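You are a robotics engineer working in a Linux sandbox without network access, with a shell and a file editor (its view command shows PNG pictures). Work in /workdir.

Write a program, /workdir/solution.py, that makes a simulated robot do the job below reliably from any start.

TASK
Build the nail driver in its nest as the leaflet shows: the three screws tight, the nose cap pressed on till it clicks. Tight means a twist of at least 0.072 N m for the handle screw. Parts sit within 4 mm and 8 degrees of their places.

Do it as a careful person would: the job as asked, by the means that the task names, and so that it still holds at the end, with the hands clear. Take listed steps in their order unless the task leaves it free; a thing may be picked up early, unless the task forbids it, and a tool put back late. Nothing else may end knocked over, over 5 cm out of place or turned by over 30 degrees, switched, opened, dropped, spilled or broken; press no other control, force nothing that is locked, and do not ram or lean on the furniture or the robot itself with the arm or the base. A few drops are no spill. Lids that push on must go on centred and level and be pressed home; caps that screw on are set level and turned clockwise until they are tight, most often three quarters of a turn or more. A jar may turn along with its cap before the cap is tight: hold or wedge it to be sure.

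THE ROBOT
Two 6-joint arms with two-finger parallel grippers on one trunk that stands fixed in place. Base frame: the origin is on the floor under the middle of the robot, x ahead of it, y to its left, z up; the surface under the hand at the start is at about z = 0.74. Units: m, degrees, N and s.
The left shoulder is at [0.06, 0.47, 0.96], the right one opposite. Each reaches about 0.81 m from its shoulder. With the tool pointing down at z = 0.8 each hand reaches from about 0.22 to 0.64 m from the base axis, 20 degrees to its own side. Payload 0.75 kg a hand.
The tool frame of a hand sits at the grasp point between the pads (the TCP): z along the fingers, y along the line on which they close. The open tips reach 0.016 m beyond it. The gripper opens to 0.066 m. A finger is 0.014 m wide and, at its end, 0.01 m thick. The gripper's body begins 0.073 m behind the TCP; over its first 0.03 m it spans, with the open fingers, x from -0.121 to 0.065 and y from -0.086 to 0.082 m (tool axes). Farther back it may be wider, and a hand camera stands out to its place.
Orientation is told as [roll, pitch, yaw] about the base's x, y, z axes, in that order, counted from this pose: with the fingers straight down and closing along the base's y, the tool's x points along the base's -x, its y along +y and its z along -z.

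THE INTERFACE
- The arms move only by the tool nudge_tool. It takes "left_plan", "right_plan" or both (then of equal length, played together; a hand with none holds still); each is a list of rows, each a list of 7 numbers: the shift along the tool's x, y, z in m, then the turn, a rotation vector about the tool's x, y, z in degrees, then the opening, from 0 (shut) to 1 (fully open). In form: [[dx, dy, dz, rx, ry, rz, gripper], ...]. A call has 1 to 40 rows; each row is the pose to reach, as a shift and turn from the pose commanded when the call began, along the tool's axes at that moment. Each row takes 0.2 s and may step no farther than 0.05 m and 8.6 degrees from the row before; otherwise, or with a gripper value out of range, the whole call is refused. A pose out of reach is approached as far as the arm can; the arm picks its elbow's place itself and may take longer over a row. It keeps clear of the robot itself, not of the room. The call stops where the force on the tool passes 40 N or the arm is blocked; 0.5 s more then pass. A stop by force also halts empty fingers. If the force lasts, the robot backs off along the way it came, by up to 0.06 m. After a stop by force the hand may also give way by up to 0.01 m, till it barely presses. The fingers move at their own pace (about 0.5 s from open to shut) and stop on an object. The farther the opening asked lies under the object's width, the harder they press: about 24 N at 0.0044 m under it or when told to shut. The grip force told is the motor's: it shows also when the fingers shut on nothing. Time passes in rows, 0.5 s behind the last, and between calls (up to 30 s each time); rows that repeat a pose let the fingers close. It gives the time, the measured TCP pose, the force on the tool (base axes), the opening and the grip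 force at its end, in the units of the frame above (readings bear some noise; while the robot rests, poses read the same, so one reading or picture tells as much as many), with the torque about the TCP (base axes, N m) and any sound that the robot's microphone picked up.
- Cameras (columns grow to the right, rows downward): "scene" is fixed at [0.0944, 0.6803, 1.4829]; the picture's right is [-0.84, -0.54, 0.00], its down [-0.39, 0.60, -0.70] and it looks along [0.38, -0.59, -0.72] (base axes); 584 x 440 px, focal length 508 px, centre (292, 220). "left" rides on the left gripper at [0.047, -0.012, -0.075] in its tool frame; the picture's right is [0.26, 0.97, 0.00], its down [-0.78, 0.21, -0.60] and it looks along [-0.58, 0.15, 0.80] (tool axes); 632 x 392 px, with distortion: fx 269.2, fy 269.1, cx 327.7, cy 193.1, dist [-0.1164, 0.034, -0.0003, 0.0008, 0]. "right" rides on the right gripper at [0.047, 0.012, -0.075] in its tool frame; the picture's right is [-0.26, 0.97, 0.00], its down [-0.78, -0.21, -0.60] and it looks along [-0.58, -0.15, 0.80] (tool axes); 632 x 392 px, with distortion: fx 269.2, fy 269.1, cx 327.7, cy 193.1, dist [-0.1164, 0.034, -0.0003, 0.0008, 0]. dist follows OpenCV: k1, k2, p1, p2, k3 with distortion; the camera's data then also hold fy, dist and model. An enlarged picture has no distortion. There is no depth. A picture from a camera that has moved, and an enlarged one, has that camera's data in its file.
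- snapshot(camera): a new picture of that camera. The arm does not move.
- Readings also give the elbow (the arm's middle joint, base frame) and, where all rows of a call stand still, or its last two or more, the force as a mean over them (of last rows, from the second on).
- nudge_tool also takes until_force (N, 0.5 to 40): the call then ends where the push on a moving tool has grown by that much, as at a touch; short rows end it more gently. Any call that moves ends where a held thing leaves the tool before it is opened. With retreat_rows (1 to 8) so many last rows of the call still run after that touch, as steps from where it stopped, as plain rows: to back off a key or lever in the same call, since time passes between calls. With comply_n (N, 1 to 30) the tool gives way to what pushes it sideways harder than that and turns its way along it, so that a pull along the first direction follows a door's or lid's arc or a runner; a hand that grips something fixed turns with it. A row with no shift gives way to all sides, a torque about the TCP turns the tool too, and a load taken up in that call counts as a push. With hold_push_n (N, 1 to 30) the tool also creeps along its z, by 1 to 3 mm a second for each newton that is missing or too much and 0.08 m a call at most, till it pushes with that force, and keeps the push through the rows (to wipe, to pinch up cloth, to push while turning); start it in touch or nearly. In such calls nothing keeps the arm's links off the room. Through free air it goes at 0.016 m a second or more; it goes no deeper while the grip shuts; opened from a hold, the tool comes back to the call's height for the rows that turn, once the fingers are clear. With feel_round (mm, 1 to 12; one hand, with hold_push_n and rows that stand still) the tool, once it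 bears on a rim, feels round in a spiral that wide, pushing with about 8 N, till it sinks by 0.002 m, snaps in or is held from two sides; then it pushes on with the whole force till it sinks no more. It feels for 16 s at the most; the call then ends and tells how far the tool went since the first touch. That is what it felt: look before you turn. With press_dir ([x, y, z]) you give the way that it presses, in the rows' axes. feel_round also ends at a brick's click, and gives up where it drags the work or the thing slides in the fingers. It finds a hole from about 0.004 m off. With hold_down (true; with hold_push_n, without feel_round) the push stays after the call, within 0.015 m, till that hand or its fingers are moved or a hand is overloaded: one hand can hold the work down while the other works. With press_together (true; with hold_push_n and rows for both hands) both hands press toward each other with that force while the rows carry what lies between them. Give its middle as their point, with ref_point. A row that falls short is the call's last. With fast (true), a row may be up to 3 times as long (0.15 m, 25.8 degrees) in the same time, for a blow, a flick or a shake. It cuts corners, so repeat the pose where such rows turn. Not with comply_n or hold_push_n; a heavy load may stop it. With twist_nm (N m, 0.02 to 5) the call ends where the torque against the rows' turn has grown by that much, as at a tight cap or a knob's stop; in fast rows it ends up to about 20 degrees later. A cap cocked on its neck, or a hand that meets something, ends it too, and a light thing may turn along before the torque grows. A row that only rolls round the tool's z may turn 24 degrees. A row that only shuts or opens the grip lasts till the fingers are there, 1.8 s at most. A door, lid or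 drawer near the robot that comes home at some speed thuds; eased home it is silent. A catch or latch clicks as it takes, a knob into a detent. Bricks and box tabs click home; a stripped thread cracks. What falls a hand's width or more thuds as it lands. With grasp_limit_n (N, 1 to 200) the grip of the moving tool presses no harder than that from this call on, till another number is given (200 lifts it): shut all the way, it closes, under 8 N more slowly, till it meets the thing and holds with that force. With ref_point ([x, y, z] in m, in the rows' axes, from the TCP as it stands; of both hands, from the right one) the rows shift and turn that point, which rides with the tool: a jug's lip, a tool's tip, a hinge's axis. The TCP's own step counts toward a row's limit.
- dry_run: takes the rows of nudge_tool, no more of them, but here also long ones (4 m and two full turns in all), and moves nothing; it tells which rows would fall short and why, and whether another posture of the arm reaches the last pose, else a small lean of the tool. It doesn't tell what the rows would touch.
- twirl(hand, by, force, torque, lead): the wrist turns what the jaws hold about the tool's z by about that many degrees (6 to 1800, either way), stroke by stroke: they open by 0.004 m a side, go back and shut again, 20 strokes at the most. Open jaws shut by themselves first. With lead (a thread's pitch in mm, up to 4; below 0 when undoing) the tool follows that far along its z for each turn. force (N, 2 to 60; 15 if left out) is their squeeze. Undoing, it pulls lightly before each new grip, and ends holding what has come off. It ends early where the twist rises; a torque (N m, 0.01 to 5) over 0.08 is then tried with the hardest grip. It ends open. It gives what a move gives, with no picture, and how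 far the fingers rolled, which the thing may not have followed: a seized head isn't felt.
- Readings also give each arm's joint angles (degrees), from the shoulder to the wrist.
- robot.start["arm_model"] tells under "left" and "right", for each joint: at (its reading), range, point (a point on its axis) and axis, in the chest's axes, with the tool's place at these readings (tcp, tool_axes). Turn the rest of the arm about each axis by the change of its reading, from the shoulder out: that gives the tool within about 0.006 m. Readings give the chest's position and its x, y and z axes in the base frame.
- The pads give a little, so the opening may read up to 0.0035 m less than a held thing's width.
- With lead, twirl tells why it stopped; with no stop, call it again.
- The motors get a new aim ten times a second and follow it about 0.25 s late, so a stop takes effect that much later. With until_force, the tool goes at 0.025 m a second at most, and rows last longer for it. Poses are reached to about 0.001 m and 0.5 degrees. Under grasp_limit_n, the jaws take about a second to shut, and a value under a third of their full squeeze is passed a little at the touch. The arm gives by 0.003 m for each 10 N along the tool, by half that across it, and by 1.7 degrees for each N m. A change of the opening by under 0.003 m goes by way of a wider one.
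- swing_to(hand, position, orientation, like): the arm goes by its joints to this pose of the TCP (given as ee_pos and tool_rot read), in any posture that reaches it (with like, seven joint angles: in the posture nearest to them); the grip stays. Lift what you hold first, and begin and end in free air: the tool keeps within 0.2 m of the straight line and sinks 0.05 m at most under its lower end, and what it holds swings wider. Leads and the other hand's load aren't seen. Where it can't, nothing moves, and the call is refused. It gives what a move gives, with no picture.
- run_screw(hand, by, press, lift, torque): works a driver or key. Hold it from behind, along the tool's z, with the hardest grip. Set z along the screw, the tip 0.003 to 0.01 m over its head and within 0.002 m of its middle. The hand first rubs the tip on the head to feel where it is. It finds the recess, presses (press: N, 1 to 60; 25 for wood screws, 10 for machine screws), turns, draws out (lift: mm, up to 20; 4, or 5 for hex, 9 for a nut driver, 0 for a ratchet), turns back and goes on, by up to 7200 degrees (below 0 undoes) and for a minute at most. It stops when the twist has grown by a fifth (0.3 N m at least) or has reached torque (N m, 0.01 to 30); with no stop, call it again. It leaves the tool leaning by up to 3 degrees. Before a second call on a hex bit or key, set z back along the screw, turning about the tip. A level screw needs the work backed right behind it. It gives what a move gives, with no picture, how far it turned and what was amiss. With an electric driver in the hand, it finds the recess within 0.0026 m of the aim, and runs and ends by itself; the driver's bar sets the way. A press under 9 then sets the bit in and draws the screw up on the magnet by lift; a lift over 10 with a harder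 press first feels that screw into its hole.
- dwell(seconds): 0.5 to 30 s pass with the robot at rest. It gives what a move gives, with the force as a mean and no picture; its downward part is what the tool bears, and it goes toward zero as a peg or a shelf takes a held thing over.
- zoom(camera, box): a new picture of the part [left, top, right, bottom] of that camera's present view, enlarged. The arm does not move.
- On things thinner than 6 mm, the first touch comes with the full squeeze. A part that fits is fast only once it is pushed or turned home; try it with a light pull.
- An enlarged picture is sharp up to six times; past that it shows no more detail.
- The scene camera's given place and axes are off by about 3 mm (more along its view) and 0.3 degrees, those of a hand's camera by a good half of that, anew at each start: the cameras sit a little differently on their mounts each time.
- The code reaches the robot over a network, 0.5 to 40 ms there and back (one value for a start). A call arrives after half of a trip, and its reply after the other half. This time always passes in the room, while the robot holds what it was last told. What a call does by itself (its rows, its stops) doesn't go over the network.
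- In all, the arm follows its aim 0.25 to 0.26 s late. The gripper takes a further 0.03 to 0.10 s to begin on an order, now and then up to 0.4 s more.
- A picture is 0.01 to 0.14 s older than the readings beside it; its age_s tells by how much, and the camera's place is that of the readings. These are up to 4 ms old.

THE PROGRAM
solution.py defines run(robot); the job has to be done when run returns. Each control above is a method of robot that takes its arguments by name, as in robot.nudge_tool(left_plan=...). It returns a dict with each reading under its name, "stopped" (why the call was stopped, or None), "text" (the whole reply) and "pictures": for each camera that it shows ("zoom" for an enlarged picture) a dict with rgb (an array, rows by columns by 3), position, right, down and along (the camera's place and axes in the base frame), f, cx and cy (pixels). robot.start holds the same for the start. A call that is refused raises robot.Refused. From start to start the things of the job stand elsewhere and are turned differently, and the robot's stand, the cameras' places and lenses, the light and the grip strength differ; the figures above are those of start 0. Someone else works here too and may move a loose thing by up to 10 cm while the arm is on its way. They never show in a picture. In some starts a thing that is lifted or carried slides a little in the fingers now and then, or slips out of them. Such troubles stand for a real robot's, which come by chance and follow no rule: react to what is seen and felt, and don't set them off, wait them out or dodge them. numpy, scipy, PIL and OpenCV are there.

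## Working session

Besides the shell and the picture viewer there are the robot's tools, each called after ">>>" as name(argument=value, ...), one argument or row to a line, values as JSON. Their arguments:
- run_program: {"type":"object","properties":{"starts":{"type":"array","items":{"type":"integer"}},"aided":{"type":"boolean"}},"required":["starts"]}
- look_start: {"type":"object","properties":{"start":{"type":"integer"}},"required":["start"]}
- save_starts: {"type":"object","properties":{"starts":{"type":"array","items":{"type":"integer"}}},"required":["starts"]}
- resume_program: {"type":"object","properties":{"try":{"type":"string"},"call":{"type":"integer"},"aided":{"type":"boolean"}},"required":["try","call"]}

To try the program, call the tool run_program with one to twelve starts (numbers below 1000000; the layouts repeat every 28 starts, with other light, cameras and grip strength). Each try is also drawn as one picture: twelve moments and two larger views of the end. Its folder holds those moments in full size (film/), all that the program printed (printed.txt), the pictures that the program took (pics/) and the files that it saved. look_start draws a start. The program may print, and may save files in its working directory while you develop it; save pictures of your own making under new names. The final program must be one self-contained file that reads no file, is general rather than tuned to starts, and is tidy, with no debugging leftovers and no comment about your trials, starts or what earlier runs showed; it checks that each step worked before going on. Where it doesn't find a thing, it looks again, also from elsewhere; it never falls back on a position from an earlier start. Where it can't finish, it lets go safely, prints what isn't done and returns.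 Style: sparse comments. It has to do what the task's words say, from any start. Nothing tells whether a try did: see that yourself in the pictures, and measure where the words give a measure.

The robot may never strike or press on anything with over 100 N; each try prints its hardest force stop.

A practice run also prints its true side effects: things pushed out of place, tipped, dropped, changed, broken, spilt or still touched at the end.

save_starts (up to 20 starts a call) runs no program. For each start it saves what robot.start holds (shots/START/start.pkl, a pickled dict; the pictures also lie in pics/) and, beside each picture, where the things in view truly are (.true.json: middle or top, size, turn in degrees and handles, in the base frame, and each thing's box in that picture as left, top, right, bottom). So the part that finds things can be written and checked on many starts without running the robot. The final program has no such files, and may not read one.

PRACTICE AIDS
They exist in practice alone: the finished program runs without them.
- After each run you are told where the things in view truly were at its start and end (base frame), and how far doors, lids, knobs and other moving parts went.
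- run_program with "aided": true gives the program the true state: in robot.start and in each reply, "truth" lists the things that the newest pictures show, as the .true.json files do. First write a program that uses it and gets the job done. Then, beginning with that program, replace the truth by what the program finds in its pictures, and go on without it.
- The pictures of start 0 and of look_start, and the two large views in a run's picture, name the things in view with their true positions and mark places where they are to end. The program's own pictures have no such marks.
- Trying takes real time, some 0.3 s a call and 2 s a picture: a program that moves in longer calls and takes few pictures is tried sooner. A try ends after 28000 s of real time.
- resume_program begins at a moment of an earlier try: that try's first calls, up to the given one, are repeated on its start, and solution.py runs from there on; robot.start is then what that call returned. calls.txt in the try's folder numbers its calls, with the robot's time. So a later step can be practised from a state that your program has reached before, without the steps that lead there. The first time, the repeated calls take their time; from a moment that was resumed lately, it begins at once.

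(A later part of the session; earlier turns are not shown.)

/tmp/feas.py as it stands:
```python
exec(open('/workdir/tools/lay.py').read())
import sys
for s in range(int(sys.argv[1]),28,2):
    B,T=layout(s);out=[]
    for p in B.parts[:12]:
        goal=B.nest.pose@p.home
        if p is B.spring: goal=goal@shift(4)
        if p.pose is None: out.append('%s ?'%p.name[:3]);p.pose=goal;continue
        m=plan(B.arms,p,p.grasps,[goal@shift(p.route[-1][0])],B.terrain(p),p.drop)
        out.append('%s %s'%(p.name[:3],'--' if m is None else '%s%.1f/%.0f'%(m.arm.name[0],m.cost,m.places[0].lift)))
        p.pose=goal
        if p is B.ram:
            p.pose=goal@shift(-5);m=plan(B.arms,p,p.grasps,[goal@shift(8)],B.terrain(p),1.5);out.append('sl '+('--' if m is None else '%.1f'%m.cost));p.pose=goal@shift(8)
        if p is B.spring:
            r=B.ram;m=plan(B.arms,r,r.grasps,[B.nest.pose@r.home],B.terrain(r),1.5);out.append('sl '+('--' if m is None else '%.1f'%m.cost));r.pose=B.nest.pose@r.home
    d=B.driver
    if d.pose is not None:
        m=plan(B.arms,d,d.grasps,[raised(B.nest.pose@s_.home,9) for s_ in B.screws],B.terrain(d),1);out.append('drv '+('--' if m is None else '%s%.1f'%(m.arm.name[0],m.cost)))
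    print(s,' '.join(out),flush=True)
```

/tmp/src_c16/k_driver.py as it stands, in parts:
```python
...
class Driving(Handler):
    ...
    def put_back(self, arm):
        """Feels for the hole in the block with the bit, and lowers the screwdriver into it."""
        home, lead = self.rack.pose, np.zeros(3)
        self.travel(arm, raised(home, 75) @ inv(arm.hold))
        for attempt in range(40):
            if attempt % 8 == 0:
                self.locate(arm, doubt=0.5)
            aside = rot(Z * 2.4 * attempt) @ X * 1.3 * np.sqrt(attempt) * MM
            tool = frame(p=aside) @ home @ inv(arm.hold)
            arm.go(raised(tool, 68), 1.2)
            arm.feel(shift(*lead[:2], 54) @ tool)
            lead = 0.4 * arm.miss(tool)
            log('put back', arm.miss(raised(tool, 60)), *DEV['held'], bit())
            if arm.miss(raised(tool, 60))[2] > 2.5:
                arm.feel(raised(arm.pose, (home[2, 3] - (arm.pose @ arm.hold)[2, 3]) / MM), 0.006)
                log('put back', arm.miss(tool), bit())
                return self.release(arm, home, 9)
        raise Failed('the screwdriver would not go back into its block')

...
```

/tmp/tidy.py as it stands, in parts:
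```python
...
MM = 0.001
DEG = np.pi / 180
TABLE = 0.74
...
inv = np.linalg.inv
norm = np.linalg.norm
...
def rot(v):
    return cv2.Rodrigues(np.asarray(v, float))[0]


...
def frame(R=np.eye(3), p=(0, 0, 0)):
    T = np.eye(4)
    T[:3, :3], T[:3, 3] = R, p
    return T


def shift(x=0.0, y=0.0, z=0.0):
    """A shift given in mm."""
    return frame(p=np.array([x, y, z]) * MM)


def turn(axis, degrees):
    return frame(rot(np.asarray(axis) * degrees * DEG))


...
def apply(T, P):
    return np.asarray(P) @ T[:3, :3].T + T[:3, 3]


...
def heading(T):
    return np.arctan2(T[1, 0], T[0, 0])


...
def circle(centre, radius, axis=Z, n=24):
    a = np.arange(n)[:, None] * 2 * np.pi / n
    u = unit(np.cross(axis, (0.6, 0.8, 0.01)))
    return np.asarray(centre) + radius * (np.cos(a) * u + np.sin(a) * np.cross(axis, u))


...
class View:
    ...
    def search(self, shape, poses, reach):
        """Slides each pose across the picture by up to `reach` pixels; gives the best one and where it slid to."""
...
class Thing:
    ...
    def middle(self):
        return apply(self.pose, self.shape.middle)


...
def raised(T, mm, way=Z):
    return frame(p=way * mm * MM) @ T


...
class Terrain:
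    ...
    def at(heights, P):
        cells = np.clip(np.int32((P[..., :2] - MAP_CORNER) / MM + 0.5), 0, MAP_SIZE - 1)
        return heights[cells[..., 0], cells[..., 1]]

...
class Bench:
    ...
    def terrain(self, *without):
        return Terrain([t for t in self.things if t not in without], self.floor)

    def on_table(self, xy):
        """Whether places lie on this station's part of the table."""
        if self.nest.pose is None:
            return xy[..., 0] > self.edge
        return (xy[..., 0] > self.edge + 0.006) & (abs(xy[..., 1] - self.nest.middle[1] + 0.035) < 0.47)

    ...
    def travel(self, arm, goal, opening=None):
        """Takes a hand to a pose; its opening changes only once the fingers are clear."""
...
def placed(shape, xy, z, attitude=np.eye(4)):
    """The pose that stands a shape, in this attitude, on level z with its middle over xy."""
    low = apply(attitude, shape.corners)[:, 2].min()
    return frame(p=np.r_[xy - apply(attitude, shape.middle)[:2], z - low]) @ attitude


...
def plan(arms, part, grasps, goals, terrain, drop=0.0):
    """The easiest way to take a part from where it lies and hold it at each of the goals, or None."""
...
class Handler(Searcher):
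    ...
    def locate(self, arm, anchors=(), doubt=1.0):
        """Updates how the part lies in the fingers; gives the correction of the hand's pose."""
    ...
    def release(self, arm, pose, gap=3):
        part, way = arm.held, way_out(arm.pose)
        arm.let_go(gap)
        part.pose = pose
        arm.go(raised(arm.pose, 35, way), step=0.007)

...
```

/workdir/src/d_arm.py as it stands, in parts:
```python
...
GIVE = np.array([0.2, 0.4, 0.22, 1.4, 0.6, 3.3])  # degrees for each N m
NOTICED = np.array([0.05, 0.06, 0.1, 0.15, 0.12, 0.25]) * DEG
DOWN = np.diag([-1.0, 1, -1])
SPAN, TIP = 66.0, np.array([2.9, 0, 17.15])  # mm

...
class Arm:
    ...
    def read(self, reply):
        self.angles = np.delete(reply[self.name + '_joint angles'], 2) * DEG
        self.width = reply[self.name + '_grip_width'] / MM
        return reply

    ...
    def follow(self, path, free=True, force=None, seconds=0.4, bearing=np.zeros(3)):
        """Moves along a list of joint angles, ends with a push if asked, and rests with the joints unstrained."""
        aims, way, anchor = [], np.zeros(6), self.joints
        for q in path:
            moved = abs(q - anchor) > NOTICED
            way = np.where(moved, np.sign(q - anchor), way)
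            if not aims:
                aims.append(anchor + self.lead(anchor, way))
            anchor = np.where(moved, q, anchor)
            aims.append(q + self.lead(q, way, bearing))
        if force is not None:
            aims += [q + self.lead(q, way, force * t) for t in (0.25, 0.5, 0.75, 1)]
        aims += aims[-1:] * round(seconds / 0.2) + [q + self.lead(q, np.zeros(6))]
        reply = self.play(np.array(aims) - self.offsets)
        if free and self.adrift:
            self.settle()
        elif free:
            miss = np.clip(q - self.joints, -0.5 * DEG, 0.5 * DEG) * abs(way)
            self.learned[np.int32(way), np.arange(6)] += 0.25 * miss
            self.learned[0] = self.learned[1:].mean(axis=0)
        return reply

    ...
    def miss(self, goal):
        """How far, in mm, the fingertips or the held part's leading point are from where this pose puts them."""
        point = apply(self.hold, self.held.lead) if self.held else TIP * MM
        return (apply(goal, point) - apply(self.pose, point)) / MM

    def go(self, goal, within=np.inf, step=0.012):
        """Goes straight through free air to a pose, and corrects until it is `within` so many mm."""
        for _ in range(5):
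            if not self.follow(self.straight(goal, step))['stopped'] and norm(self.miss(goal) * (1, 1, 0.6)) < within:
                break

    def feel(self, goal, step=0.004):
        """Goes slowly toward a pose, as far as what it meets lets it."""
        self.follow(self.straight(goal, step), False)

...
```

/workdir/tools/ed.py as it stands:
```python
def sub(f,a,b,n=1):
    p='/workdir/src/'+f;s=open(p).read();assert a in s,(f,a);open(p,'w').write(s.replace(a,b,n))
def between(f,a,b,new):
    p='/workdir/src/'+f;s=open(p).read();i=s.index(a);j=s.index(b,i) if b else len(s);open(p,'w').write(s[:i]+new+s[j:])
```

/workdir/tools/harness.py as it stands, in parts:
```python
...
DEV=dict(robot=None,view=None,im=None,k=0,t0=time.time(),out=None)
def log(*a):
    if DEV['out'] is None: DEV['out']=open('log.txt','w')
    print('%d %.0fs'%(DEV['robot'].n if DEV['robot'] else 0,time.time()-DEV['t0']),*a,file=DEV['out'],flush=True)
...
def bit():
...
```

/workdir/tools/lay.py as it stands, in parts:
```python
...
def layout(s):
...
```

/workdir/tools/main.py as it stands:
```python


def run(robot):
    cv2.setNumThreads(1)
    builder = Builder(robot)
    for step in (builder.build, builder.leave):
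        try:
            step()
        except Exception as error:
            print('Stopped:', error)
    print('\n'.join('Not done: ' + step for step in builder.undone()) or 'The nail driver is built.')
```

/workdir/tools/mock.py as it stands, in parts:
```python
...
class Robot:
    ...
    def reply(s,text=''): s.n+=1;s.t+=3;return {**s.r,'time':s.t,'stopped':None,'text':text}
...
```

```bash
cd /workdir; for d in runs/04[1235]_*; do echo -n "$(grep -c 'put back' $d/log.txt) "; done; echo; grep -n "put back" runs/045_start1018/log.txt | cut -c1-200 | head -24; diff /tmp/src_c15/k_driver.py src/k_driver.py; ls runs/045_start1018/pics | tail -12
```

```text
0 0 0 2 2 0 0 0 2 0 0 2 9 0 0 2 0 2 2 2 4 0 0 0 3 2 2 7 2 2 9 2 2 2 2 2 0 38 2 2 4 2 0 3 2 2 
288:894 2101s put back [-5.92 -3.86 -0.73] [0.67] [ 0.25 -0.04  0.56 -0.12  1.23  0.26] B[  50. -282.] z30 sz4 ax[-0.02, -0.02] turn -10564 yaw -112
289:898 2106s put back [-3.21 -1.82 -0.04] [0.67] [ 0.25 -0.04  0.56 -0.12  1.23  0.26] B[  47. -283.] z30 sz4 ax[-0.02, -0.02] turn -10564 yaw -112
290:903 2113s put back [-2.95 -2.71 -0.01] [0.67] [ 0.25 -0.04  0.56 -0.12  1.23  0.26] B[  47. -285.] z30 sz4 ax[-0.01, -0.02] turn -10590 yaw -112
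291:907 2119s put back [-3.41 -2.34 -0.18] [0.67] [ 0.25 -0.04  0.56 -0.12  1.23  0.26] B[  50. -282.] z30 sz4 ax[-0.01, -0.02] turn -10722 yaw -112
292:914 2128s put back [-4.57 -2.59 -0.41] [0.67] [ 0.25 -0.04  0.56 -0.12  1.23  0.26] B[  46. -284.] z30 sz4 ax[-0.02, -0.02] turn -10871 yaw -112
293:920 2136s put back [-4.14 -2.7  -0.56] [0.67] [ 0.25 -0.04  0.56 -0.12  1.23  0.26] B[  51. -285.] z30 sz4 ax[-0.02, -0.02] turn -11066 yaw -112
294:923 2140s put back [-3.97 -2.19 -0.16] [0.67] [ 0.25 -0.04  0.56 -0.12  1.23  0.26] B[  48. -281.] z30 sz4 ax[-0.01, -0.02] turn -11200 yaw -112
295:926 2143s put back [-2.52 -0.56  3.53] [0.67] [ 0.25 -0.04  0.56 -0.12  1.23  0.26] B[  45. -289.] z26 sz4 ax[-0.02, -0.01] turn -11262 yaw -112
296:928 2148s put back [-4.96 -2.2  -2.97] B[  48. -287.] z-28 sz4 ax[-0.03, -0.01] turn -11262 yaw -112
349:1128 2579s put back [-7.26 -5.97 -4.27] [0.98] [ 0.44  0.06 -0.33 -0.12  0.76 -0.08] B[  52. -284.] z30 sz-0 ax[-0.03, -0.03] turn -21595 yaw 157
350:1135 2587s put back [-5.32 -0.04 -4.04] [0.98] [ 0.44  0.06 -0.33 -0.12  0.76 -0.08] B[  49. -289.] z30 sz-0 ax[-0.03, -0.02] turn -22240 yaw 157
351:1141 2594s put back [-8.34 -5.93 -4.3 ] [0.98] [ 0.44  0.06 -0.33 -0.12  0.76 -0.08] B[  54. -286.] z30 sz-0 ax[-0.04, -0.03] turn -22464 yaw 157
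352:1146 2600s put back [-6.37 -3.58 -4.02] [0.98] [ 0.44  0.06 -0.33 -0.12  0.76 -0.08] B[  53. -285.] z30 sz-0 ax[-0.04, -0.03] turn -22807 yaw 157
353:1149 2604s put back [-7.56 -4.37 -3.94] [0.98] [ 0.44  0.06 -0.33 -0.12  0.76 -0.08] B[  50. -286.] z30 sz-0 ax[-0.03, -0.03] turn -23175 yaw 157
354:1154 2609s put back [-7.34 -4.04 -4.14] [0.98] [ 0.44  0.06 -0.33 -0.12  0.76 -0.08] B[  55. -288.] z30 sz-0 ax[-0.04, -0.03] turn -23580 yaw 157
355:1157 2613s put back [-7.32 -3.7  -4.22] [0.98] [ 0.44  0.06 -0.33 -0.12  0.76 -0.08] B[  51. -283.] z30 sz-0 ax[-0.04, -0.03] turn -24047 yaw 157
356:1163 2620s put back [-7.11 -4.49 -4.42] [0.98] [ 0.44  0.06 -0.33 -0.12  0.76 -0.08] B[  50. -289.] z30 sz-0 ax[-0.04, -0.03] turn -24457 yaw 157
357:1169 2626s put back [-6.27 -4.37 -4.23] [0.98] [ 0.08  0.06 -0.1  -0.06 -0.02  0.07] B[  55. -284.] z30 sz-0 ax[-0.04, -0.03] turn -24916 yaw 157
358:1172 2630s put back [-3.31 -0.31  1.63] [0.98] [ 0.08  0.06 -0.1  -0.06 -0.02  0.07] B[  44. -291.] z24 sz-0 ax[-0.01, 0.01] turn -25154 yaw 157
359:1176 2635s put back [-8.45 -4.7  -4.9 ] [0.98] [ 0.08  0.06 -0.1  -0.06 -0.02  0.07] B[  53. -292.] z30 sz-0 ax[-0.02, 0.0] turn -25426 yaw 157
360:1179 2638s put back [-6.57 -3.8  -4.23] [0.98] [ 0.08  0.06 -0.1  -0.06 -0.02  0.07] B[  52. -284.] z30 sz-0 ax[-0.03, -0.01] turn -25885 yaw 157
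361:1184 2644s put back [-6.62 -4.33 -4.33] [0.98] [ 0.08  0.06 -0.1  -0.06 -0.02  0.07] B[  47. -290.] z30 sz-0 ax[-0.03, 0.0] turn -26307 yaw 157
362:1187 2647s put back [-7.17 -4.96 -4.56] [0.98] [ 0.08  0.06 -0.1  -0.06 -0.02  0.07] B[  55. -289.] z30 sz-0 ax[-0.03, 0.0] turn -26847 yaw 157
363:1194 2656s put back [-7.79 -3.85 -4.31] [0.98] [ 0.08  0.06 -0.1  -0.06 -0.02  0.07] B[  49. -285.] z30 sz-0 ax[-0.03, 0.0] turn -27382 yaw 157
3a4,7
> # Presses as (N, s). The harder the press, the more twist the bit carries before it slips.
> RUNNING, SEATING = [(7, 1), (9, 1), (11, 1)], [(12, 1), (12, 1), (12, 0.4), (12, 0.4)]
> 
> 
17,18c21,22
<         for force in [7] * int(1 + max(height, 0) / 1.4) + [9, 10, 11]:
<             reply = arm.push(frame(tool[:3, :3], np.r_[tool[:2, 3] + aside, arm.pose[2, 3] - 1.5 * MM]), -force * Z, 1.0)
---
>         for force, seconds in RUNNING[:int(height / 1.4)] + SEATING:
>             reply = arm.push(frame(tool[:3, :3], np.r_[tool[:2, 3] + aside, arm.pose[2, 3] - 1.5 * MM]), -force * Z, seconds)
22c26
<             if norm(miss) > 9 * MM or arm.miss(tool)[2] > height + 8 or reply['stopped']:
---
>             if norm(miss) > 9 * MM or arm.miss(tool)[2] > height + 10 or reply['stopped']:
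56c60
<         home = self.rack.pose
---
>         home, lead = self.rack.pose, np.zeros(3)
58c62
<         for attempt in range(30):
---
>         for attempt in range(40):
64c68,69
<             arm.feel(raised(tool, 54))
---
>             arm.feel(shift(*lead[:2], 54) @ tool)
>             lead = 0.4 * arm.miss(tool)
78c83
<         self.rack.pose = self.pick(driver, move, 85)
---
>         self.rack.pose = rested(RACK, self.rack.pose, self.pick(driver, move, 85))
80c85,88
<             self.tighten(move.arm, screw, place.spin)
---
>             slid = move.grasp.pose[2, 3] - inv(move.arm.hold)[2, 3]
>             log('slid %.1f' % (slid / MM))
>             if slid < 11 * MM:
>                 self.tighten(move.arm, screw, place.spin)
82c90
<         return True
---
>         return all(screw.tight for screw in screws)
980_zoom.json
980_zoom.png
983_zoom.json
983_zoom.png
985_zoom.json
985_zoom.png
991_zoom.json
991_zoom.png
996_zoom.json
996_zoom.png
999_zoom.json
999_zoom.png
```

```bash
cd /workdir; cat src/f_bench.py
```

```text
# ---------------------------------------------------------------- the bench

MAP_CORNER, MAP_SIZE = np.array([0.0, -0.8]), np.array([1000, 1600])
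WIDENINGS, CEILING = (1, 3, 21), 1.3
SIGHT = unit(np.array([-0.4, 0, 0.92]))
Shot = namedtuple('Shot', 'arm angles width picture')


def raised(T, mm, way=Z):
    return frame(p=way * mm * MM) @ T


def unsure(view, pose, move, tilt):
    """The covariance of a pose, as it seems from a camera whose own is known to so many mm and degrees."""
    return carried(inv(view.pose) @ pose, spread(move, tilt))


def loose(shape, pose, move, spin):
    """The covariance of the pose of a thing that may have slid by so many mm and turned by so many degrees."""
    return carried(frame(p=-apply(pose, shape.middle)) @ pose, spread([move, move, 0.2], [0.2, 0.2, spin]))


def turned(shape, pose, angles):
    middle = apply(pose, shape.middle)
    return [flat(*middle, a * DEG) @ frame(p=-middle) @ pose for a in angles]


def rested(shape, pose, seen):
    """The pose, slid and turned about the upright to where the shape was seen."""
    a, b = apply(pose, shape.middle), apply(seen, shape.middle)
    return flat(b[0], b[1], a[2], heading(seen @ inv(pose))) @ frame(p=-a) @ pose


def relief(thing):
    """The thing's heights on a grid of 1 mm: the grid's window, and the heights in it at each widening."""
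    if thing.relief[0] is not thing.pose:
        corners = (apply(thing.pose, thing.shape.corners)[:, :2] - MAP_CORNER) / MM
        low = np.clip(np.int32(corners.min(axis=0)) - 11, 0, MAP_SIZE - 1)
        high = np.clip(np.int32(corners.max(axis=0)) + 13, 1, MAP_SIZE)
        window = slice(low[0], high[0]), slice(low[1], high[1])
        xy = np.moveaxis(np.mgrid[window], 0, -1) * MM + MAP_CORNER
        heights = np.max([s.top(thing.pose, xy) for s in thing.shape.solids], axis=0)
        thing.relief = thing.pose, (window, [cv2.dilate(np.float32(heights), np.ones((n, n))) for n in WIDENINGS])
    return thing.relief[1]


class Terrain:
    """How high things stand over the table, as they are and widened for safety."""

    def __init__(self, things, floor):
        self.floor = floor
        self.exact, self.near, self.wide = maps = np.full((3, *MAP_SIZE), TABLE, np.float32)
        maps[:, :160, 570:1030] = np.linspace(4, TABLE, 160)[:, None]
        for (rows, columns), heights in (relief(t) for t in things if t.pose is not None):
            maps[:, rows, columns] = np.maximum(maps[:, rows, columns], heights)

    @staticmethod
    def at(heights, P):
        cells = np.clip(np.int32((P[..., :2] - MAP_CORNER) / MM + 0.5), 0, MAP_SIZE - 1)
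        return heights[cells[..., 0], cells[..., 1]]

    def sunk(self, heights, T, points):
        """How many mm the points must rise to be clear."""
        P = apply(T, points)
        return (self.at(heights, P) - P[:, 2]).max() / MM

    def finger_lift(self, T, width, heights=None):
        points = FINGER_POINTS + np.sign(FINGER_POINTS[:, 1:2]) * Y * width / 2 * MM
        return self.sunk(self.near if heights is None else heights, T, points)

    def body_lift(self, arm, T, heights=None):
        heights = self.wide if heights is None else heights
        return max(self.sunk(heights, T, PALM_POINTS) + 3, self.sunk(heights, arm.forearm(T), FOREARM_POINTS) + 10)

    def flight_lift(self, arm, T, opening=None):
        """How far the hand, with what it holds, must rise to move about freely."""
        width = opening or (arm.width if arm.held else arm.opening)
        lifts = [self.body_lift(arm, T) + 8, self.finger_lift(T, width, self.wide) + 12,
                 (self.floor - apply(T, TIP * MM)[2]) / MM + 8]
        if arm.held:
            lifts += [self.sunk(self.wide, T @ arm.hold, arm.held.points) + 12,
                      (self.floor - apply(T @ arm.hold, arm.held.points)[:, 2].min()) / MM + 4]
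        return max(lifts)


class Bench:
    """Both arms and all that is known of the table."""

    def __init__(self, robot):
        self.robot = robot
        self.arms = self.left, self.right = Arm(robot, 'left'), Arm(robot, 'right')
        self.nest, self.board, self.stand = Thing('nest', NEST), Thing('board', BOARD), Thing('screw stand', STAND)
        self.rack, self.leaflet = Thing('screwdriver block', RACK), Thing('leaflet', LEAFLET)
        self.parts = make_parts()
        self.halves, self.screws = [self.parts[0], self.parts[7]], self.parts[8:11]
        self.ram, self.spring, self.cap, self.driver = self.parts[3:5] + self.parts[11:]
        self.things = [self.nest, self.board, self.stand, self.rack, self.leaflet, *self.parts]
        self.shots, self.sightings = [], []
        self.active, self.watcher, self.floor, self.edge = None, None, 1.01, 0.0
        self.random = np.random.default_rng(0)

    def terrain(self, *without):
        return Terrain([t for t in self.things if t not in without], self.floor)

    def on_table(self, xy):
        """Whether places lie on this station's part of the table."""
        if self.nest.pose is None:
            return xy[..., 0] > self.edge
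        return (xy[..., 0] > self.edge + 0.006) & (abs(xy[..., 1] - self.nest.middle[1] + 0.035) < 0.47)

    def other(self, arm):
        return self.left if arm is self.right else self.right

    def hop(self, arm, start, goal, terrain):
        """A path up, over and down between two poses, no higher than it must be; empty if there is none."""
        ups = np.maximum([terrain.flight_lift(arm, T) for T in (start, goal)], 0)
        for _ in range(8):
            a, b = raised(start, ups[0]), raised(goal, ups[1])
            if max(a[2, 3], b[2, 3]) > CEILING:
                break
            path = arm.sweep(b, a)
            poses = [arm.forward(q) for q in path]
            lifts = [terrain.flight_lift(arm, T) for T in poses]
            if max(lifts) < 2:
                rise = arm.straight(a, 0.025, start) + [arm.inverse(a)] if ups[0] > 2 else []
                return rise + path + (path[-1:] * 2 + arm.straight(goal, 0.02, b) if ups[1] > 2 else [])
            worst = poses[np.argmax(lifts)][2, 3] + max(lifts) * MM
            ups = np.maximum(ups, (worst - np.array([start[2, 3], goal[2, 3]])) / MM + 2)
        return []

    def way(self, arm, goal):
        """A free path to a pose, if need be by way of another one high up."""
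        terrain, start = self.terrain(), arm.pose
        path = self.hop(arm, start, goal, terrain)
        for _ in range(60):
            if path:
                return path
            place = np.array([0.38, -arm.side * 0.3, 1.1]) + self.random.normal(size=3) * (0.05, 0.1, 0.02)
            via = frame(rot(Z * self.random.uniform(-np.pi, np.pi)) @ DOWN, place)
            if arm.reaches(via, 5):
                legs = self.hop(arm, start, via, terrain), self.hop(arm, via, goal, terrain)
                path = all(legs) and legs[0] + legs[1]
        raise Blocked('no free way for the %s arm' % arm.name)

    def travel(self, arm, goal, opening=None):
        """Takes a hand to a pose; its opening changes only once the fingers are clear."""
        if self.active not in (None, arm):
            self.park(self.active)
        self.active = arm
        if opening is not None and opening != arm.opening:
            terrain = self.terrain()
            lift = terrain.finger_lift(arm.pose, arm.width, terrain.wide)
            if lift > 0:
                arm.go(raised(arm.pose, lift + 12))
            arm.opening = opening
        for _ in range(4):
            arm.follow(self.way(arm, goal))
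            if norm(arm.miss(goal)) < 25:
                return
            log('BLOCKED', arm.name, arm.miss(goal), '%.3f' % arm.stretch(goal))
            arm.go(raised(arm.pose, 20))
        raise Blocked('the %s arm is blocked' % arm.name)

    def park(self, arm):
        self.active = arm
        self.travel(arm, frame(DOWN, (0.3, -arm.side * 0.5, 1.1)))
        self.active = None

    def outlooks(self, arm, point, distance, count, lean):
        """Hand poses, drawn at random, from which the camera looks at a point."""
        leans = Rotation.from_rotvec(self.random.normal(size=(count, 3)) * (lean, lean, 0))
        turns = Rotation.from_rotvec(np.outer(self.random.uniform(-np.pi, np.pi, count), Z))
        poses = np.tile(np.eye(4), (count, 1, 1))
        poses[:, :3, :3] = R = (leans * turns).as_matrix() @ DOWN
        poses[:, :3, 3] = point - R @ (SIGHT * distance + arm.mount[:3, 3])
        return poses, R @ SIGHT, arm.strain(poses) - np.sum(R * arm.pose[:3, :3], axis=(1, 2)) / 4

    def vantage(self, arm, point, distance, choice=400):
        """A free pose from which the hand's camera looks down at a point; less choice gives more variety."""
        terrain = self.terrain()
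        for _ in range(12):
            poses, sights, cost = self.outlooks(arm, point, distance, choice, 0.35)
            for k in np.argsort(cost + 20 * sights[:, 2])[:np.isfinite(cost).sum()]:
                if arm.reaches(poses[k], 12) and terrain.flight_lift(arm, poses[k], SPAN) < 0:
                    return poses[k]
            distance *= 1.05
        return None

    def side_path(self, worker, points, tools, across):
        """A path for the free hand to where it sees the points from the side, with the worker at these poses."""
        arm, terrain, point = self.other(worker), self.terrain(), points.mean(axis=0)
        taken = cKDTree(np.vstack([worker.body(T) for T in tools]))
        own = unit(point - (tools[0] @ worker.mount)[:3, 3])
        blockers = [(shape, inv(tools[0])) for shape in (PALM, fingers(worker.width))]
        blockers += [(t.shape, inv(t.pose)) for t in self.things if t.pose is not None]
        draws = [(d, *self.outlooks(arm, point, d, 500, 0.55)) for d in (0.18, 0.21, 0.25, 0.3)]
        poses = np.vstack([draw[1] for draw in draws])
        cost = np.concatenate([strain / 3 + 4 * (sights @ own) ** 2 + ((sights[:, 2] + 0.5) / 0.2) ** 2 + 20 * d
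                               + 8 * (sights @ across) ** 2 for d, _, sights, strain in draws])

        def apart(T):
            return taken.query(arm.body(T), distance_upper_bound=0.04)[0].min() > 0.035

        def in_sight(T):
            eye = apply(T, arm.mount[:3, 3])
            return not (OPEN.hides(arm.mount[:3, 3], apply(inv(T), points), 6 * MM).any()
                        or any(shape.hides(apply(back, eye), apply(back, points), MM).any() for shape, back in blockers))

        for T in poses[np.argsort(cost)[:min(np.isfinite(cost).sum(), 400)]]:
            if arm.reaches(T, 10) and in_sight(T) and apart(T) and terrain.flight_lift(arm, T, SPAN) < 0:
                path = self.way(arm, T)
                if all(apart(arm.forward(q)) for q in path):
                    return path
        return None

    @contextmanager
    def watching(self, worker, points, tools, across=np.zeros(3)):
        """Has the free hand watch the points for a while."""
        arm, path = self.other(worker), self.side_path(worker, points, tools, across)
        home, arm.opening = arm.joints, SPAN
        if path:
            arm.follow(path)
            self.watcher = arm
        try:
            yield
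        finally:
            self.watcher = None
            for _ in range(3 if path else 0):
                if not arm.follow(path[np.argmin(norm(path - arm.joints, axis=1))::-1] + [home])['stopped']:
                    break

    def shot(self, arm, points=None, margin=20):
        """A picture from a hand, enlarged round the points (with a margin in mm) if any are given."""
        camera = arm.pose @ arm.mount
        box = np.array([130, 0, 530, 248])
        if points is not None:
            P = apply(inv(camera), points)
            depth = max(np.median(P[:, 2]), 0.06)
            uv = P[:, :2] / np.maximum(P[:, 2:], 0.02)
            r2 = np.minimum(np.sum(uv ** 2, axis=1, keepdims=True), 2)
            uv = np.clip(269 * uv * (1 - 0.116 * r2 + 0.034 * r2 ** 2) + (328, 193), 0, (632, 392))
            share = ((np.ptp(uv, axis=0) + 2 * margin * MM * 269 / depth) / (632, 392)).max()
            half = np.array([316, 196]) * np.clip(max(share, 0.05 / depth), 0.17, 0.9)
            middle = np.clip((uv.min(axis=0) + uv.max(axis=0)) / 2, half, (632, 392) - half)
            box = np.r_[middle - half, middle + half]
        return Shot(arm, arm.angles, arm.width, arm.picture(box))

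    def view(self, arm, points, margin):
        return self.recall(self.shot(arm, points, margin))

    def recall(self, shot):
        """The view that a shot gives, with all that is known by now."""
        arm = shot.arm
        hand = arm.forward(shot.angles + arm.offsets)
        blockers = [(fingers(shot.width), hand)] + [(t.shape, t.pose) for t in self.things if t.pose is not None]
        blockers += [(a.held.shape, a.pose @ a.hold) for a in self.arms if a.held]
        if arm is self.watcher:
            worker = self.other(arm)
            blockers += [(fingers(worker.width), worker.pose), (PALM, worker.pose)]
        return View(shot.picture, hand @ arm.mount, blockers)

    def find_fingers(self, arm, shots):
        """Corrects the camera's place on the hand by the open fingers, which alone stay sharp in the mean of the shots."""
        shots = [shot for shot in shots if shot.arm is arm]
        mean = np.uint8(np.mean([shot.picture['rgb'] for shot in shots], axis=0))
        view, shape = View({**shots[0].picture, 'rgb': mean}, arm.mount), fingers(np.median([shot.width for shot in shots]))
        cov = carried(inv(arm.mount), spread([2, 2, 4], 0.17))
        fits = [view.fit(shape, np.eye(4), cov, 6, view.search(shape, [shift(z=z)], 30)[1]) for z in range(-9, 10, 3)]
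        T, _, share = max(fits, key=lambda fit: fit[2])
        log('fingers', arm.name, np.array([f[2] for f in fits]), untwist(T)[:3] / MM)
        if share > 0.6:
            arm.mount = inv(T) @ arm.mount

    def sight_nest(self, shot):
        """Looks for the nest in a shot, and calibrates on it if it shows well."""
        view, pose = self.recall(shot), self.nest.pose
        known = sum(s[0] is shot.arm for s in self.sightings)
        cov = unsure(view, pose, 10, 3)
        seen = view.track(NEST, turned(NEST, pose, range(-12, 13, 6) if known < 3 else [0]), cov, 50 if known < 3 else 20)[0]
        seen, cov, share = view.fit(NEST, pose, cov, 4, seen)
        if share > 0.75:
            seen = inv(view.pose) @ seen
            weight = inv(np.linalg.cholesky(2 * cov + carried(seen, spread(0.6, 0.12))))
            self.sightings.append((shot.arm, shot.angles, seen, weight))
            self.calibrate()

    def calibrate(self):
        """Fits the joints' offsets and the nest's place to all sightings."""
        def place(x):
            return flat(*x[12:14], TABLE + PLATE, x[14])

        def misses(x):
            out = [x[:12] / np.tile([1.5, 1, 1, 3, 2, 4], 2) / DEG]
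            for arm, angles, seen, weight in self.sightings:
                offsets = x[:6] if arm is self.left else x[6:12]
                miss = weight @ untwist(inv(arm.forward(angles + offsets) @ arm.mount @ seen) @ place(x))
                out.append(miss / (1 + miss @ miss / 30) ** 0.25)
            return np.concatenate(out)

        start = np.r_[self.left.offsets, self.right.offsets, self.nest.pose[:2, 3], heading(self.nest.pose)]
        x = least_squares(misses, start, x_scale=0.01, ftol=1e-3).x
        self.left.offsets, self.right.offsets, self.nest.pose = x[:6], x[6:12], place(x)
```

```bash
cd /workdir; cat tools/lay.py tools/feas.py; cat tools/tidy.py | head -70
```

```text
exec(open('/workdir/tools/sdev.py').read())
NAMES={'pegged half':'pegged handle half','drilled half':'drilled handle half','button':'release button','screw':'handle screw'}
def nestof(s):
    T=truth(s)
    if 'screw stand' in T:
        c=T['screw stand'][0]['centre'];return flat(c[0]+.1,c[1]+.35,.746,-np.pi/2)
    p=pickle.load(open(f'/workdir/shots/{s}/start.pkl','rb'))['pictures']['scene'];v=View(p,campose(p));best=[]
    for x in (.362,.412,.462):
        for y in np.arange(-.035,.166,.05):
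            N=flat(x,y,.746,-np.pi/2);best.append((v.track(NEST,[N],unsure(v,N,4,.4),10)[2],x,y))
    b=max(best);return flat(b[1],b[2],.746,-np.pi/2)
def layout(s):
    T=truth(s)
    for k in LOGS:
        if k%28==s: T={**T,**load(k)[1]}
    B=Bench(Stub());B.nest.pose=nestof(s);B.floor=TABLE+.04;B.edge=B.nest.pose[0,3]-.168
    if 'works board' in T:
        t=T['works board'][0];B.board.pose=flat(*t['centre'][:2],TABLE,t['yaw']*DEG)
    if 'electric cross screwdriver' in T:
        t=T['electric cross screwdriver'][0];B.rack.pose=B.part('driver').pose=flat(*t['centre'][:2],TABLE+.006,t['yaw']*DEG)
    B.leaflet.pose=flat(B.nest.middle[0]+.27,B.nest.middle[1],TABLE,0)
    B.stand.pose=flat(B.nest.pose[0,3]-.1,B.nest.pose[1,3]-.35,TABLE,-np.pi/2)
    k=0
    for p in B.parts:
        if p.cradled: p.pose=None if B.board.pose is None else B.board.pose@p.cradle
        elif p.name=='screw':
            L=T.get('handle screw',[])
            if k<len(L):
                t=L[k];p.pose=placed(p.shape,t['centre'][:2],max(TABLE,t['foot_top_z'][0]),turn(Z,t['yaw'])@turn(Y,85.5 if t['tilt']>45 else 0))
            k+=1
        elif p.name in NAMES and NAMES[p.name] in T: p.pose=truepose(T[NAMES[p.name]][0],p.name)
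    return B,T
import sys
exec(open('/workdir/tools/lay.py').read())
for s in map(int,sys.argv[1:]):
    B,T=layout(s);out=[];H=B.nest.pose
    for p in B.screws: p.pose=None
    def pl(p,goal,grasps=None,drop=None):
        if p.pose is None: p.pose=goal;out.append("?");return
        m=plan(B.arms,p,grasps or p.grasps,[goal],B.terrain(p),p.drop if drop is None else drop)
        out.append('%s:%s'%(p.name.replace(' spring','S').replace(' half',''),'NONE' if m is None else '%s%.1f/%.1f/%.1f'%(m.arm.name[0],m.cost,m.pick.lift,m.places[0].lift)));p.pose=goal;p.cradled=False
    def slide(at,x):
        ram=B.ram;d=np.clip(x-at,-10.5,10.5);spot=np.mean(POCKETS[2])-97-at-d/2
        pl(ram,H@ram.home@shift(x),pinches((spot,0,0),Y,17.5,-1.5,leans=range(-30,31,5)),1.5)
    for p in B.parts[:8]+[B.cap]:
        pl(p,H@p.home@shift(p.route[-1][0]+3*(p is B.spring)))
        if p is B.ram: slide(-3.5,6.5)
        if p is B.spring: slide(6.5,-1)
    print(s,*out,flush=True)
# writes the final file: src without the development lines
import glob,re,sys
s=''.join(open(f).read() for f in sorted(glob.glob('/workdir/src/[a-y]_*.py')))+open('/workdir/tools/main.py').read()
s=re.sub(r"(?m)^ *if (k and )?DEV\.get\('short'\).*\n.*\n *continue\n",'',s)
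s=re.sub(r"(?m)^ *(log\(|show\(|checkpoint\(|DEV\[|if DEV\.|(if|for) .*: show\().*\n",'',s)
for a,b in [
 ("pose, true, shares))","pose, true))"),("_, pose, true, shares = max","_, pose, true = max"),
 ("for k, (pose, cov, cost) in enumerate(guesses):","for pose, cov, cost in guesses:"),("pose, shares, k))","pose, shares))"),("_, pose, shares, k = max","_, pose, shares = max"),
 ("for k, screw in enumerate(self.screws):","for screw in self.screws:"),
 ("except (Lost, Blocked) as error:","except (Lost, Blocked):"),
 ("/ MM, seen))\n        share, place, seen = max","/ MM))\n        share, place = max"),
 ("reply = arm.push(raised(tool, (arm.pose","arm.push(raised(tool, (arm.pose"),
 ]:
    assert s.count(a)==1,(a,s.count(a));s=s.replace(a,b)
s=re.sub(r"\n+(# -{20,})",r"\n\n\n\1",s)
assert not re.search(r"\b(DEV|log|show|checkpoint|U6)\b",s.replace('np.log','').replace('log RGB','').replace('show ','').replace('show.','')),re.findall(r".*\b(?:DEV|log|checkpoint|U6)\b.*",s.replace('np.log',''))
open(sys.argv[1],'w').write(s)
```

```bash
cd /workdir; cp -r src /tmp/src_c17; cat > /tmp/e1.py <<'E'
exec(open('/workdir/tools/ed.py').read())
sub('d_arm.py',"NOTICED = np.array([0.05, 0.06, 0.1, 0.15, 0.12, 0.25]) * DEG\n","NOTICED = np.array([0.05, 0.06, 0.1, 0.15, 0.12, 0.25]) * DEG\nLEEWAY = np.array([0.4, 1.6, 1.6, 0.25, 1.8, 0.35]) * DEG  # small for the wrist's two rolls, which can offset each other\n")
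sub('d_arm.py',"            self.learned[0] = self.learned[1:].mean(axis=0)\n","            self.learned = np.clip(self.learned, -LEEWAY, LEEWAY)\n            self.learned[0] = self.learned[1:].mean(axis=0)\n")
sub('k_driver.py',"""# Presses as (N, s). The harder the press, the more twist the bit carries before it slips.
RUNNING, SEATING = [(7, 1), (9, 1), (11, 1)], [(12, 1), (12, 1), (12, 0.4), (12, 0.4)]
""","""PRESSES = (7, 7, 7, 8, 9, 10, 10)  # N; the first ones run a screw down, the last three tighten it
""")
sub('k_driver.py',"for force, seconds in RUNNING[:int(height / 1.4)] + SEATING:","for force in PRESSES[-4 - int(height / 1.4):]:")
sub('k_driver.py',"-force * Z, seconds)","-force * Z, 1.0)")
sub('k_driver.py',"""            if norm(miss) > 9 * MM or arm.miss(tool)[2] > height + 10 or reply['stopped']:
""","""            if norm(miss) > 9 * MM or norm(arm.miss(tool)[:2]) > 5.5 or arm.miss(tool)[2] > height + 10 or reply['stopped']:
""")
between('k_driver.py',"        home, lead = self.rack.pose, np.zeros(3)\n","                arm.feel(raised(arm.pose, (home[2, 3]","""        home, lead, top = self.rack.pose, np.zeros(3), 60
        self.travel(arm, raised(home, 75) @ inv(arm.hold))
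        for attempt in range(48):
            if attempt % 8 == 0:
                self.locate(arm, doubt=0.5)
            aside = rot(Z * 2.4 * attempt) @ X * 1.3 * np.sqrt(attempt) * MM
            tool = frame(p=aside) @ home @ inv(arm.hold)
            arm.go(raised(tool, top + 8), 1.2)
            arm.feel(shift(*lead[:2], top - 6) @ tool)
            lead, depth = 0.4 * arm.miss(tool), arm.miss(raised(tool, top))[2]
            top -= 0.8 * min(depth, 0)
            log('put back', arm.miss(raised(tool, 60)), '%.1f' % top, *DEV['held'], bit())
            if depth > 2.5:
""")
E
cat tools/ed.py; python /tmp/e1.py; sed -n 55,80p src/k_driver.py
python - <<'E'
import re,glob,numpy as np
v=[]
for d in sorted(glob.glob('/workdir/runs/04[1235]_*')):
    try: L=open(d+'/log.txt').read().split('\n')
    except: continue
    for l in L:
        m=re.search(r' press (\d+) \[(.*?)\] \[(.*?)\] B\[(.*?)\] z(-?\d+) sz(-?\d+)',l)
        if m:
            V=lambda s:np.array([float(x) for x in s.split()])
            v.append((np.linalg.norm(V(m[3])[:2]),max(abs(V(m[4])))<=1.5))
v=np.array(v);a=v[v[:,1]==1,0];b=v[v[:,1]==0,0]
print(len(a),np.percentile(a,[50,90,99,100]),len(b),np.percentile(b,[10,25,50,90]))
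E
```

```text
def sub(f,a,b,n=1):
    p='/workdir/src/'+f;s=open(p).read();assert a in s,(f,a);open(p,'w').write(s.replace(a,b,n))
def between(f,a,b,new):
    p='/workdir/src/'+f;s=open(p).read();i=s.index(a);j=s.index(b,i) if b else len(s);open(p,'w').write(s[:i]+new+s[j:])
        raise Failed('a screw would not tighten')

    def put_back(self, arm):
        """Feels for the hole in the block with the bit, and lowers the screwdriver into it."""
        home, lead, top = self.rack.pose, np.zeros(3), 60
        self.travel(arm, raised(home, 75) @ inv(arm.hold))
        for attempt in range(48):
            if attempt % 8 == 0:
                self.locate(arm, doubt=0.5)
            aside = rot(Z * 2.4 * attempt) @ X * 1.3 * np.sqrt(attempt) * MM
            tool = frame(p=aside) @ home @ inv(arm.hold)
            arm.go(raised(tool, top + 8), 1.2)
            arm.feel(shift(*lead[:2], top - 6) @ tool)
            lead, depth = 0.4 * arm.miss(tool), arm.miss(raised(tool, top))[2]
            top -= 0.8 * min(depth, 0)
            log('put back', arm.miss(raised(tool, 60)), '%.1f' % top, *DEV['held'], bit())
            if depth > 2.5:
                arm.feel(raised(arm.pose, (home[2, 3] - (arm.pose @ arm.hold)[2, 3]) / MM), 0.006)
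                log('put back', arm.miss(tool), bit())
                return self.release(arm, home, 9)
        raise Failed('the screwdriver would not go back into its block')

    def drive(self):
        driver, half = self.driver, self.halves[0]
        screws = [screw for screw in self.screws if not screw.tight]
        move = plan(self.arms, driver, driver.grasps, [raised(half.pose @ s.home, 9) for s in screws], self.terrain(driver), 1)
655 [1.00124922 2.16612482 3.42825905 5.05214806] 90 [1.45124702 2.59971727 4.02469117 7.94679758]
```

```bash
cd /workdir; cat > /tmp/e2.py <<'E'
exec(open('/workdir/tools/ed.py').read())
sub('k_driver.py',"norm(arm.miss(tool)[:2]) > 5.5","norm(arm.miss(tool)[:2]) > 5")
sub('k_driver.py',"""            if depth > 2.5:
                arm.feel(raised(arm.pose, (home[2, 3] - (arm.pose @ arm.hold)[2, 3]) / MM), 0.006)
                log('put back', arm.miss(tool), bit())
                return self.release(arm, home, 9)
""","""            if depth > 2.5:
                arm.feel(raised(arm.pose, -14))
                log('put back', arm.miss(raised(tool, 60)), bit())
                if arm.miss(raised(tool, top))[2] > depth + 5:
                    arm.feel(raised(arm.pose, top - 60 + arm.miss(tool)[2]), 0.006)
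                    log('put back', arm.miss(tool), bit())
                    return self.release(arm, home, 9)
                top -= depth
""")
E
python /tmp/e2.py; grep -h "put back" runs/04[1235]_*/log.txt | grep -v "\] \[" | cut -c1-100 | head -30
cat > /tmp/mc.py <<'E'
import sys
exec(open('/workdir/tools/lay.py').read())
rng=np.random.default_rng(int(sys.argv[1]))
import collections
cnt=collections.Counter();bad=[]
for s in range(int(sys.argv[1])%2,28,2):
    B,T=layout(s)
    for p in [B.parts[0],B.parts[6],B.parts[7],*B.screws]:
        if p.pose is None: continue
        old=p.pose;terr=B.terrain(p);n=0
        for _ in range(200):
            d=rot(Z*rng.uniform(0,7))@X*rng.uniform(.04,.1)
            pose=placed(p.shape,apply(old,p.shape.middle)[:2]+d[:2],TABLE,turn(Z,rng.uniform(-30,30))@frame(old[:3,:3]))
            P=apply(pose,p.points);room=(P[::4,None]+circle((0,0,0),0.008,n=8)).reshape(-1,3)
            if terr.at(terr.wide,room).max()>TABLE+MM or not B.on_table(P).all(): continue
            p.pose=pose;m=plan(B.arms,p,p.spares,[],terr);cnt[p.name,bool(m)]+=1
            if not m: print(s,p.name,(p.middle*1000).round(),round(heading(pose)/DEG),'up' if pose[2,2]>.7 else 'lying','d %.3f'%min(norm(a.shoulder-p.middle) for a in B.arms),'driver',(B.driver.middle[:2]*1000).round() if B.driver.pose is not None else None,flush=True);bad.append((s,B.parts.index(p),pose))
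            p.pose=old;n+=1
            if n==4: break
print(cnt);pickle.dump(bad,open('/tmp/mc%s.pkl'%sys.argv[1],'wb'))
E
(time timeout 500 python /tmp/mc.py 0) > /tmp/mc0.txt 2>&1 & (timeout 500 python /tmp/mc.py 1 > /tmp/mc1.txt 2>&1); wait; cat /tmp/mc0.txt /tmp/mc1.txt
```

```text
752 3269s put back [-0.5   0.54 -1.24] B-
833 3511s put back [-0.81 -1.55 -2.67] B-
799 3513s put back [-1.97 -1.53 -2.05] B-
977 3924s put back [-1.01 -0.57 -1.26] B[ 137. -287.] z-32 sz-0 ax[-0.01, 0.0] turn -12679 yaw 75
926 4656s put back [-3.72 -3.96 -1.91] B-
674 3694s put back [-0.24 -1.35 -2.37] B[  20. -307.] z-30 sz-0 ax[-0.02, 0.0] turn -13475 yaw -177
806 4097s put back [ 0.06 -1.41 -0.65] B-
739 3978s put back [-3.62 -2.54 -3.28] B[ 121. -400.] z-31 sz-0 ax[0.0, 0.0] turn -11074 yaw 21
705 3803s put back [-1.27 -0.4  -1.91] B[  11. -308.] z-32 sz-0 ax[-0.01, 0.0] turn -11130 yaw -87
816 4035s put back [-2.49 -5.4  -1.85] B-
851 2244s put back [-5.76 -7.65 -5.06] B[  16. -307.] z-28 sz-0 ax[-0.01, 0.01] turn -10611 yaw 91
737 2071s put back [-2.34 -0.38 -1.86] B-
719 1972s put back [-0.98  0.82 -0.86] B-
780 2178s put back [-0.65 -0.9  -1.46] B-
782 2056s put back [-0.92 -1.9  -2.88] B-
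694 1941s put back [ 0.22 -0.82 -1.01] B[  54. -326.] z-34 sz-0 ax[-0.01, 0.0] turn -10741 yaw 48
1016 2694s put back [-4.79 -3.1  -1.06] B-
887 2286s put back [-2.12 -0.35 -2.1 ] B-
758 2108s put back [-2.06 -0.44 -2.04] B[  49. -298.] z-32 sz-0 ax[0.0, 0.0] turn -9360 yaw 131
691 1941s put back [-0.81 -0.33 -3.34] B[  94. -302.] z-32 sz-0 ax[-0.01, 0.0] turn -10339 yaw 78
686 1817s put back [-0.69 -1.26 -2.58] B-
788 1985s put back [-4.47 -3.69 -4.91] B-
928 2148s put back [-4.96 -2.2  -2.97] B[  48. -287.] z-28 sz4 ax[-0.03, -0.01] turn -11262 yaw -112
770 2002s put back [-0.53  0.45 -1.61] B[  61. -286.] z-34 sz-0 ax[-0.02, -0.01] turn -11869 yaw 10
763 1959s put back [-0.34 -0.86 -0.95] B[ -24. -349.] z-34 sz-0 ax[0.0, 0.0] turn -11616 yaw -112
773 2061s put back [ 0.05 -1.88 -0.57] B-
862 2246s put back [-0.98  0.71 -1.91] B-
631 1763s put back [-0.32 -0.06 -0.27] B-
1053 2538s put back [-1.9  -0.95 -4.11] B[  45. -317.] z-30 sz-0 ax[-0.03, 0.0] turn -37794 yaw 34
471 1185s put back [-0.29 -1.73 -2.5 ] B-
Traceback (most recent call last):
  File "/tmp/mc.py", line 7, in <module>
    B,T=layout(s)
        ~~~~~~^^^
  File "<string>", line 20, in layout
AttributeError: 'Bench' object has no attribute 'part'. Did you mean: 'park'?

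real	0m4.324s
user	0m3.744s
sys	0m0.185s
Traceback (most recent call last):
  File "/tmp/mc.py", line 7, in <module>
    B,T=layout(s)
        ~~~~~~^^^
  File "<string>", line 20, in layout
AttributeError: 'Bench' object has no attribute 'part'. Did you mean: 'park'?
```

```bash
cd /workdir; sed -i "s/B.part('driver')/B.driver/" tools/lay.py; (time timeout 500 python /tmp/mc.py 0) > /tmp/mc0.txt 2>&1 & (timeout 500 python /tmp/mc.py 1 > /tmp/mc1.txt 2>&1); wait; cat /tmp/mc0.txt /tmp/mc1.txt
```

```text
Counter({('screw', True): 153, ('pegged half', True): 56, ('button', True): 56, ('drilled half', True): 56})

real	1m45.641s
user	1m41.549s
sys	0m0.907s
11 drilled half [769. 172. 748.] -21 up d 0.797 driver [ 438. -454.]
15 screw [ 816. -168.  754.] 38 up d 0.840 driver [ 516. -317.]
15 screw [ 781. -171.  754.] 88 up d 0.807 driver [ 516. -317.]
15 screw [ 635. -209.  754.] 47 up d 0.664 driver [ 516. -317.]
15 screw [ 808. -224.  754.] 37 up d 0.813 driver [ 516. -317.]
Counter({('screw', True): 148, ('pegged half', True): 56, ('button', True): 56, ('drilled half', True): 55, ('screw', False): 4, ('drilled half', False): 1})
```

```bash
cd /workdir; grep -nE "button|ASIDE|stopover|ROOM|Failed" runs/045_start1015/log.txt | tail -22 | cut -c1-220; echo; grep -nE "FIND|inspect|ASIDE|stopover|ROOM|Failed|shoved|block|PLAN screw|LOST" runs/045_start1032/log.txt | tail -24 | cut -c1-220; ls runs/045_start1015/*.pkl runs/045_start1032/*.pkl | grep state
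```

```text
112:317 791s sight button spring 0.62 [ 0.51 -1.55 -0.47 -0.21  0.07  0.24]
120:343 853s check button spring 0 [0.82 0.77] [0.8] [-0.56  1.09  0.67] T[0, 1, -1] t90 y180.0
121:344 856s TRUTH button spring True [-0.56  0.    0.  ] T[0, 1, -1] t90 y180.0
122:344 856s CHECKPOINT button cpu 122 {'swing_to': 1, 'nudge_tool': 410, 'zoom': 143}
123:344 859s stopover 2.5 1.7 0.7
124:344 859s ASIDE button 0 ('left', array([-73.4 ,  41.67,   1.  ]))
125:347 867s sight button 0.00 [-0.01 -0.   -0.   -0.    0.   -0.  ]
126:347 867s LOST button Lost the button has moved [([0.651, 0.007, 0.747], 0, 41.0)]
127:347 867s FIND button [561.35  50.38 747.  ]
128:354 886s inspect button [561.35  50.38 755.  ] 3 0.02 (array([568.91,  33.66, 747.  ]), array([0., 0., 1.]))
129:370 918s inspect button [650.  16. 747.] 3 0.68 (array([651.24,  13.18, 747.  ]), array([0., 0., 1.]))
130:370 922s ASIDE button 0 None
131:370 922s PLAN button None
132:370 925s ROOM [-0.9  -0.43  0.  ] False ('right', np.float64(1.3061224489795922), array([ 0.37, -0.52, -0.77]))
133:370 931s ROOM [0.9  0.43 0.  ] False ('right', np.float64(0.5102040816326533), array([ 0.38,  0.18, -0.91]))
134:370 938s ROOM [ 0.43 -0.9   0.  ] False ('right', np.float64(0.18367346938775497), array([ 0.18, -0.18, -0.97]))
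135:370 945s ROOM [-0.43  0.9   0.  ] False ('right', np.float64(0.18367346938775497), array([-0.05,  0.25, -0.97]))
150:    raise Failed('the %s is out of reach' % part.name)
151:<run_path>.Failed: the button is out of reach
153:371 963s UNDONE ['the button is not in its place', 'the drilled half is not in its place', 'the screw is not in its place', 'the screw is not in its place', 'the screw is not in its place', 'the cap is not in its pla
160:371 963s FINAL button spring T[0, 1, -1] t90 y180.0
161:371 963s FINAL button T[-35, 230, -16] t0 y41.0

12:92 268s inspect screw [486.    10.   754.45] 4 0.70 (array([485.86,  10.62, 754.45]), array([0., 0., 1.]))
13:99 285s inspect screw [ 256.   -400.    754.45] 2 0.84 (array([ 254.48, -400.78,  754.45]), array([0., 0., 1.]))
14:107 307s inspect screw [360.   -56.   759.55] 4 0.79 (array([360.43, -55.3 , 759.55]), array([0., 0., 1.]))
17:107 315s stopover 0.4 0.0 0.0
18:107 315s ASIDE screw 0 ('right', array([126.7 , -80.72,  14.45]))
24:122 338s FIND screw [279.29 -62.86 760.45]
25:129 353s inspect screw [279.29 -62.86 755.  ] 2 0.89 (array([279.74, -62.34, 759.55]), array([0., 0., 1.]))
150:420 983s PLAN screw ('left', 1.17, 6, 4.0, array([-0.34,  0.  , -0.94]), array([-0.34,  0.  , -0.94]))
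165:462 1079s PLAN screw ('right', 0.83, 6, 3.7, array([-0.26,  0.  , -0.97]), array([-0.26,  0.  , -0.97]))
167:465 1089s LOST screw Lost the screw has moved [([0.355, 0.056, 0.774], 0, -113.0), ([0.282, -0.063, 0.76], 0, 95.0), ([0.336, -0.463, 0.743], 84, -148.0)]
168:465 1089s FIND screw [ 254.48 -400.78  754.45]
169:472 1108s inspect screw [ 254.48 -400.78  755.  ] 4 0.17 (array([ 258.26, -389.35,  743.54]), array([-1. ,  0. ,  0.1]))
170:490 1151s inspect screw [ 326.   -456.    743.54] 3 0.72 (array([ 332.96, -461.59,  743.54]), array([-1. ,  0. ,  0.1]))
171:490 1174s ASIDE screw 0 None
172:490 1175s PLAN screw None
173:490 1183s ROOM [-0.97 -0.22  0.  ] False ('right', np.float64(0.18367346938775497), array([-0.08, -0.25, -0.97]))
174:490 1192s ROOM [0.97 0.22 0.  ] True ('right', np.float64(1.0), array([ 0.18, -0.55, -0.82]))
175:497 1216s shoved [-34.51  -7.76   1.25]
176:498 1218s FIND driver [ 380.7  -405.41  856.  ]
179:550 1309s block [  20.37   28.71    0.     -0.     -0.   -110.6 ]
180:550 1346s ASIDE screw 0 None
181:550 1347s PLAN screw None
196:    raise Failed('the %s is out of reach' % part.name)
197:<run_path>.Failed: the screw is out of reach
runs/045_start1015/state_buffer.pkl
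runs/045_start1015/state_button.pkl
runs/045_start1015/state_button_spring.pkl
runs/045_start1015/state_end.pkl
runs/045_start1015/state_looked.pkl
runs/045_start1015/state_pegged_half.pkl
runs/045_start1015/state_ram.pkl
runs/045_start1015/state_ram_spring.pkl
runs/045_start1015/state_tube.pkl
runs/045_start1032/state_buffer.pkl
runs/045_start1032/state_button.pkl
runs/045_start1032/state_button_spring.pkl
runs/045_start1032/state_drilled_half.pkl
runs/045_start1032/state_end.pkl
runs/045_start1032/state_looked.pkl
runs/045_start1032/state_pegged_half.pkl
runs/045_start1032/state_ram.pkl
runs/045_start1032/state_ram_spring.pkl
runs/045_start1032/state_screw0.pkl
runs/045_start1032/state_screw1.pkl
runs/045_start1032/state_tube.pkl
```

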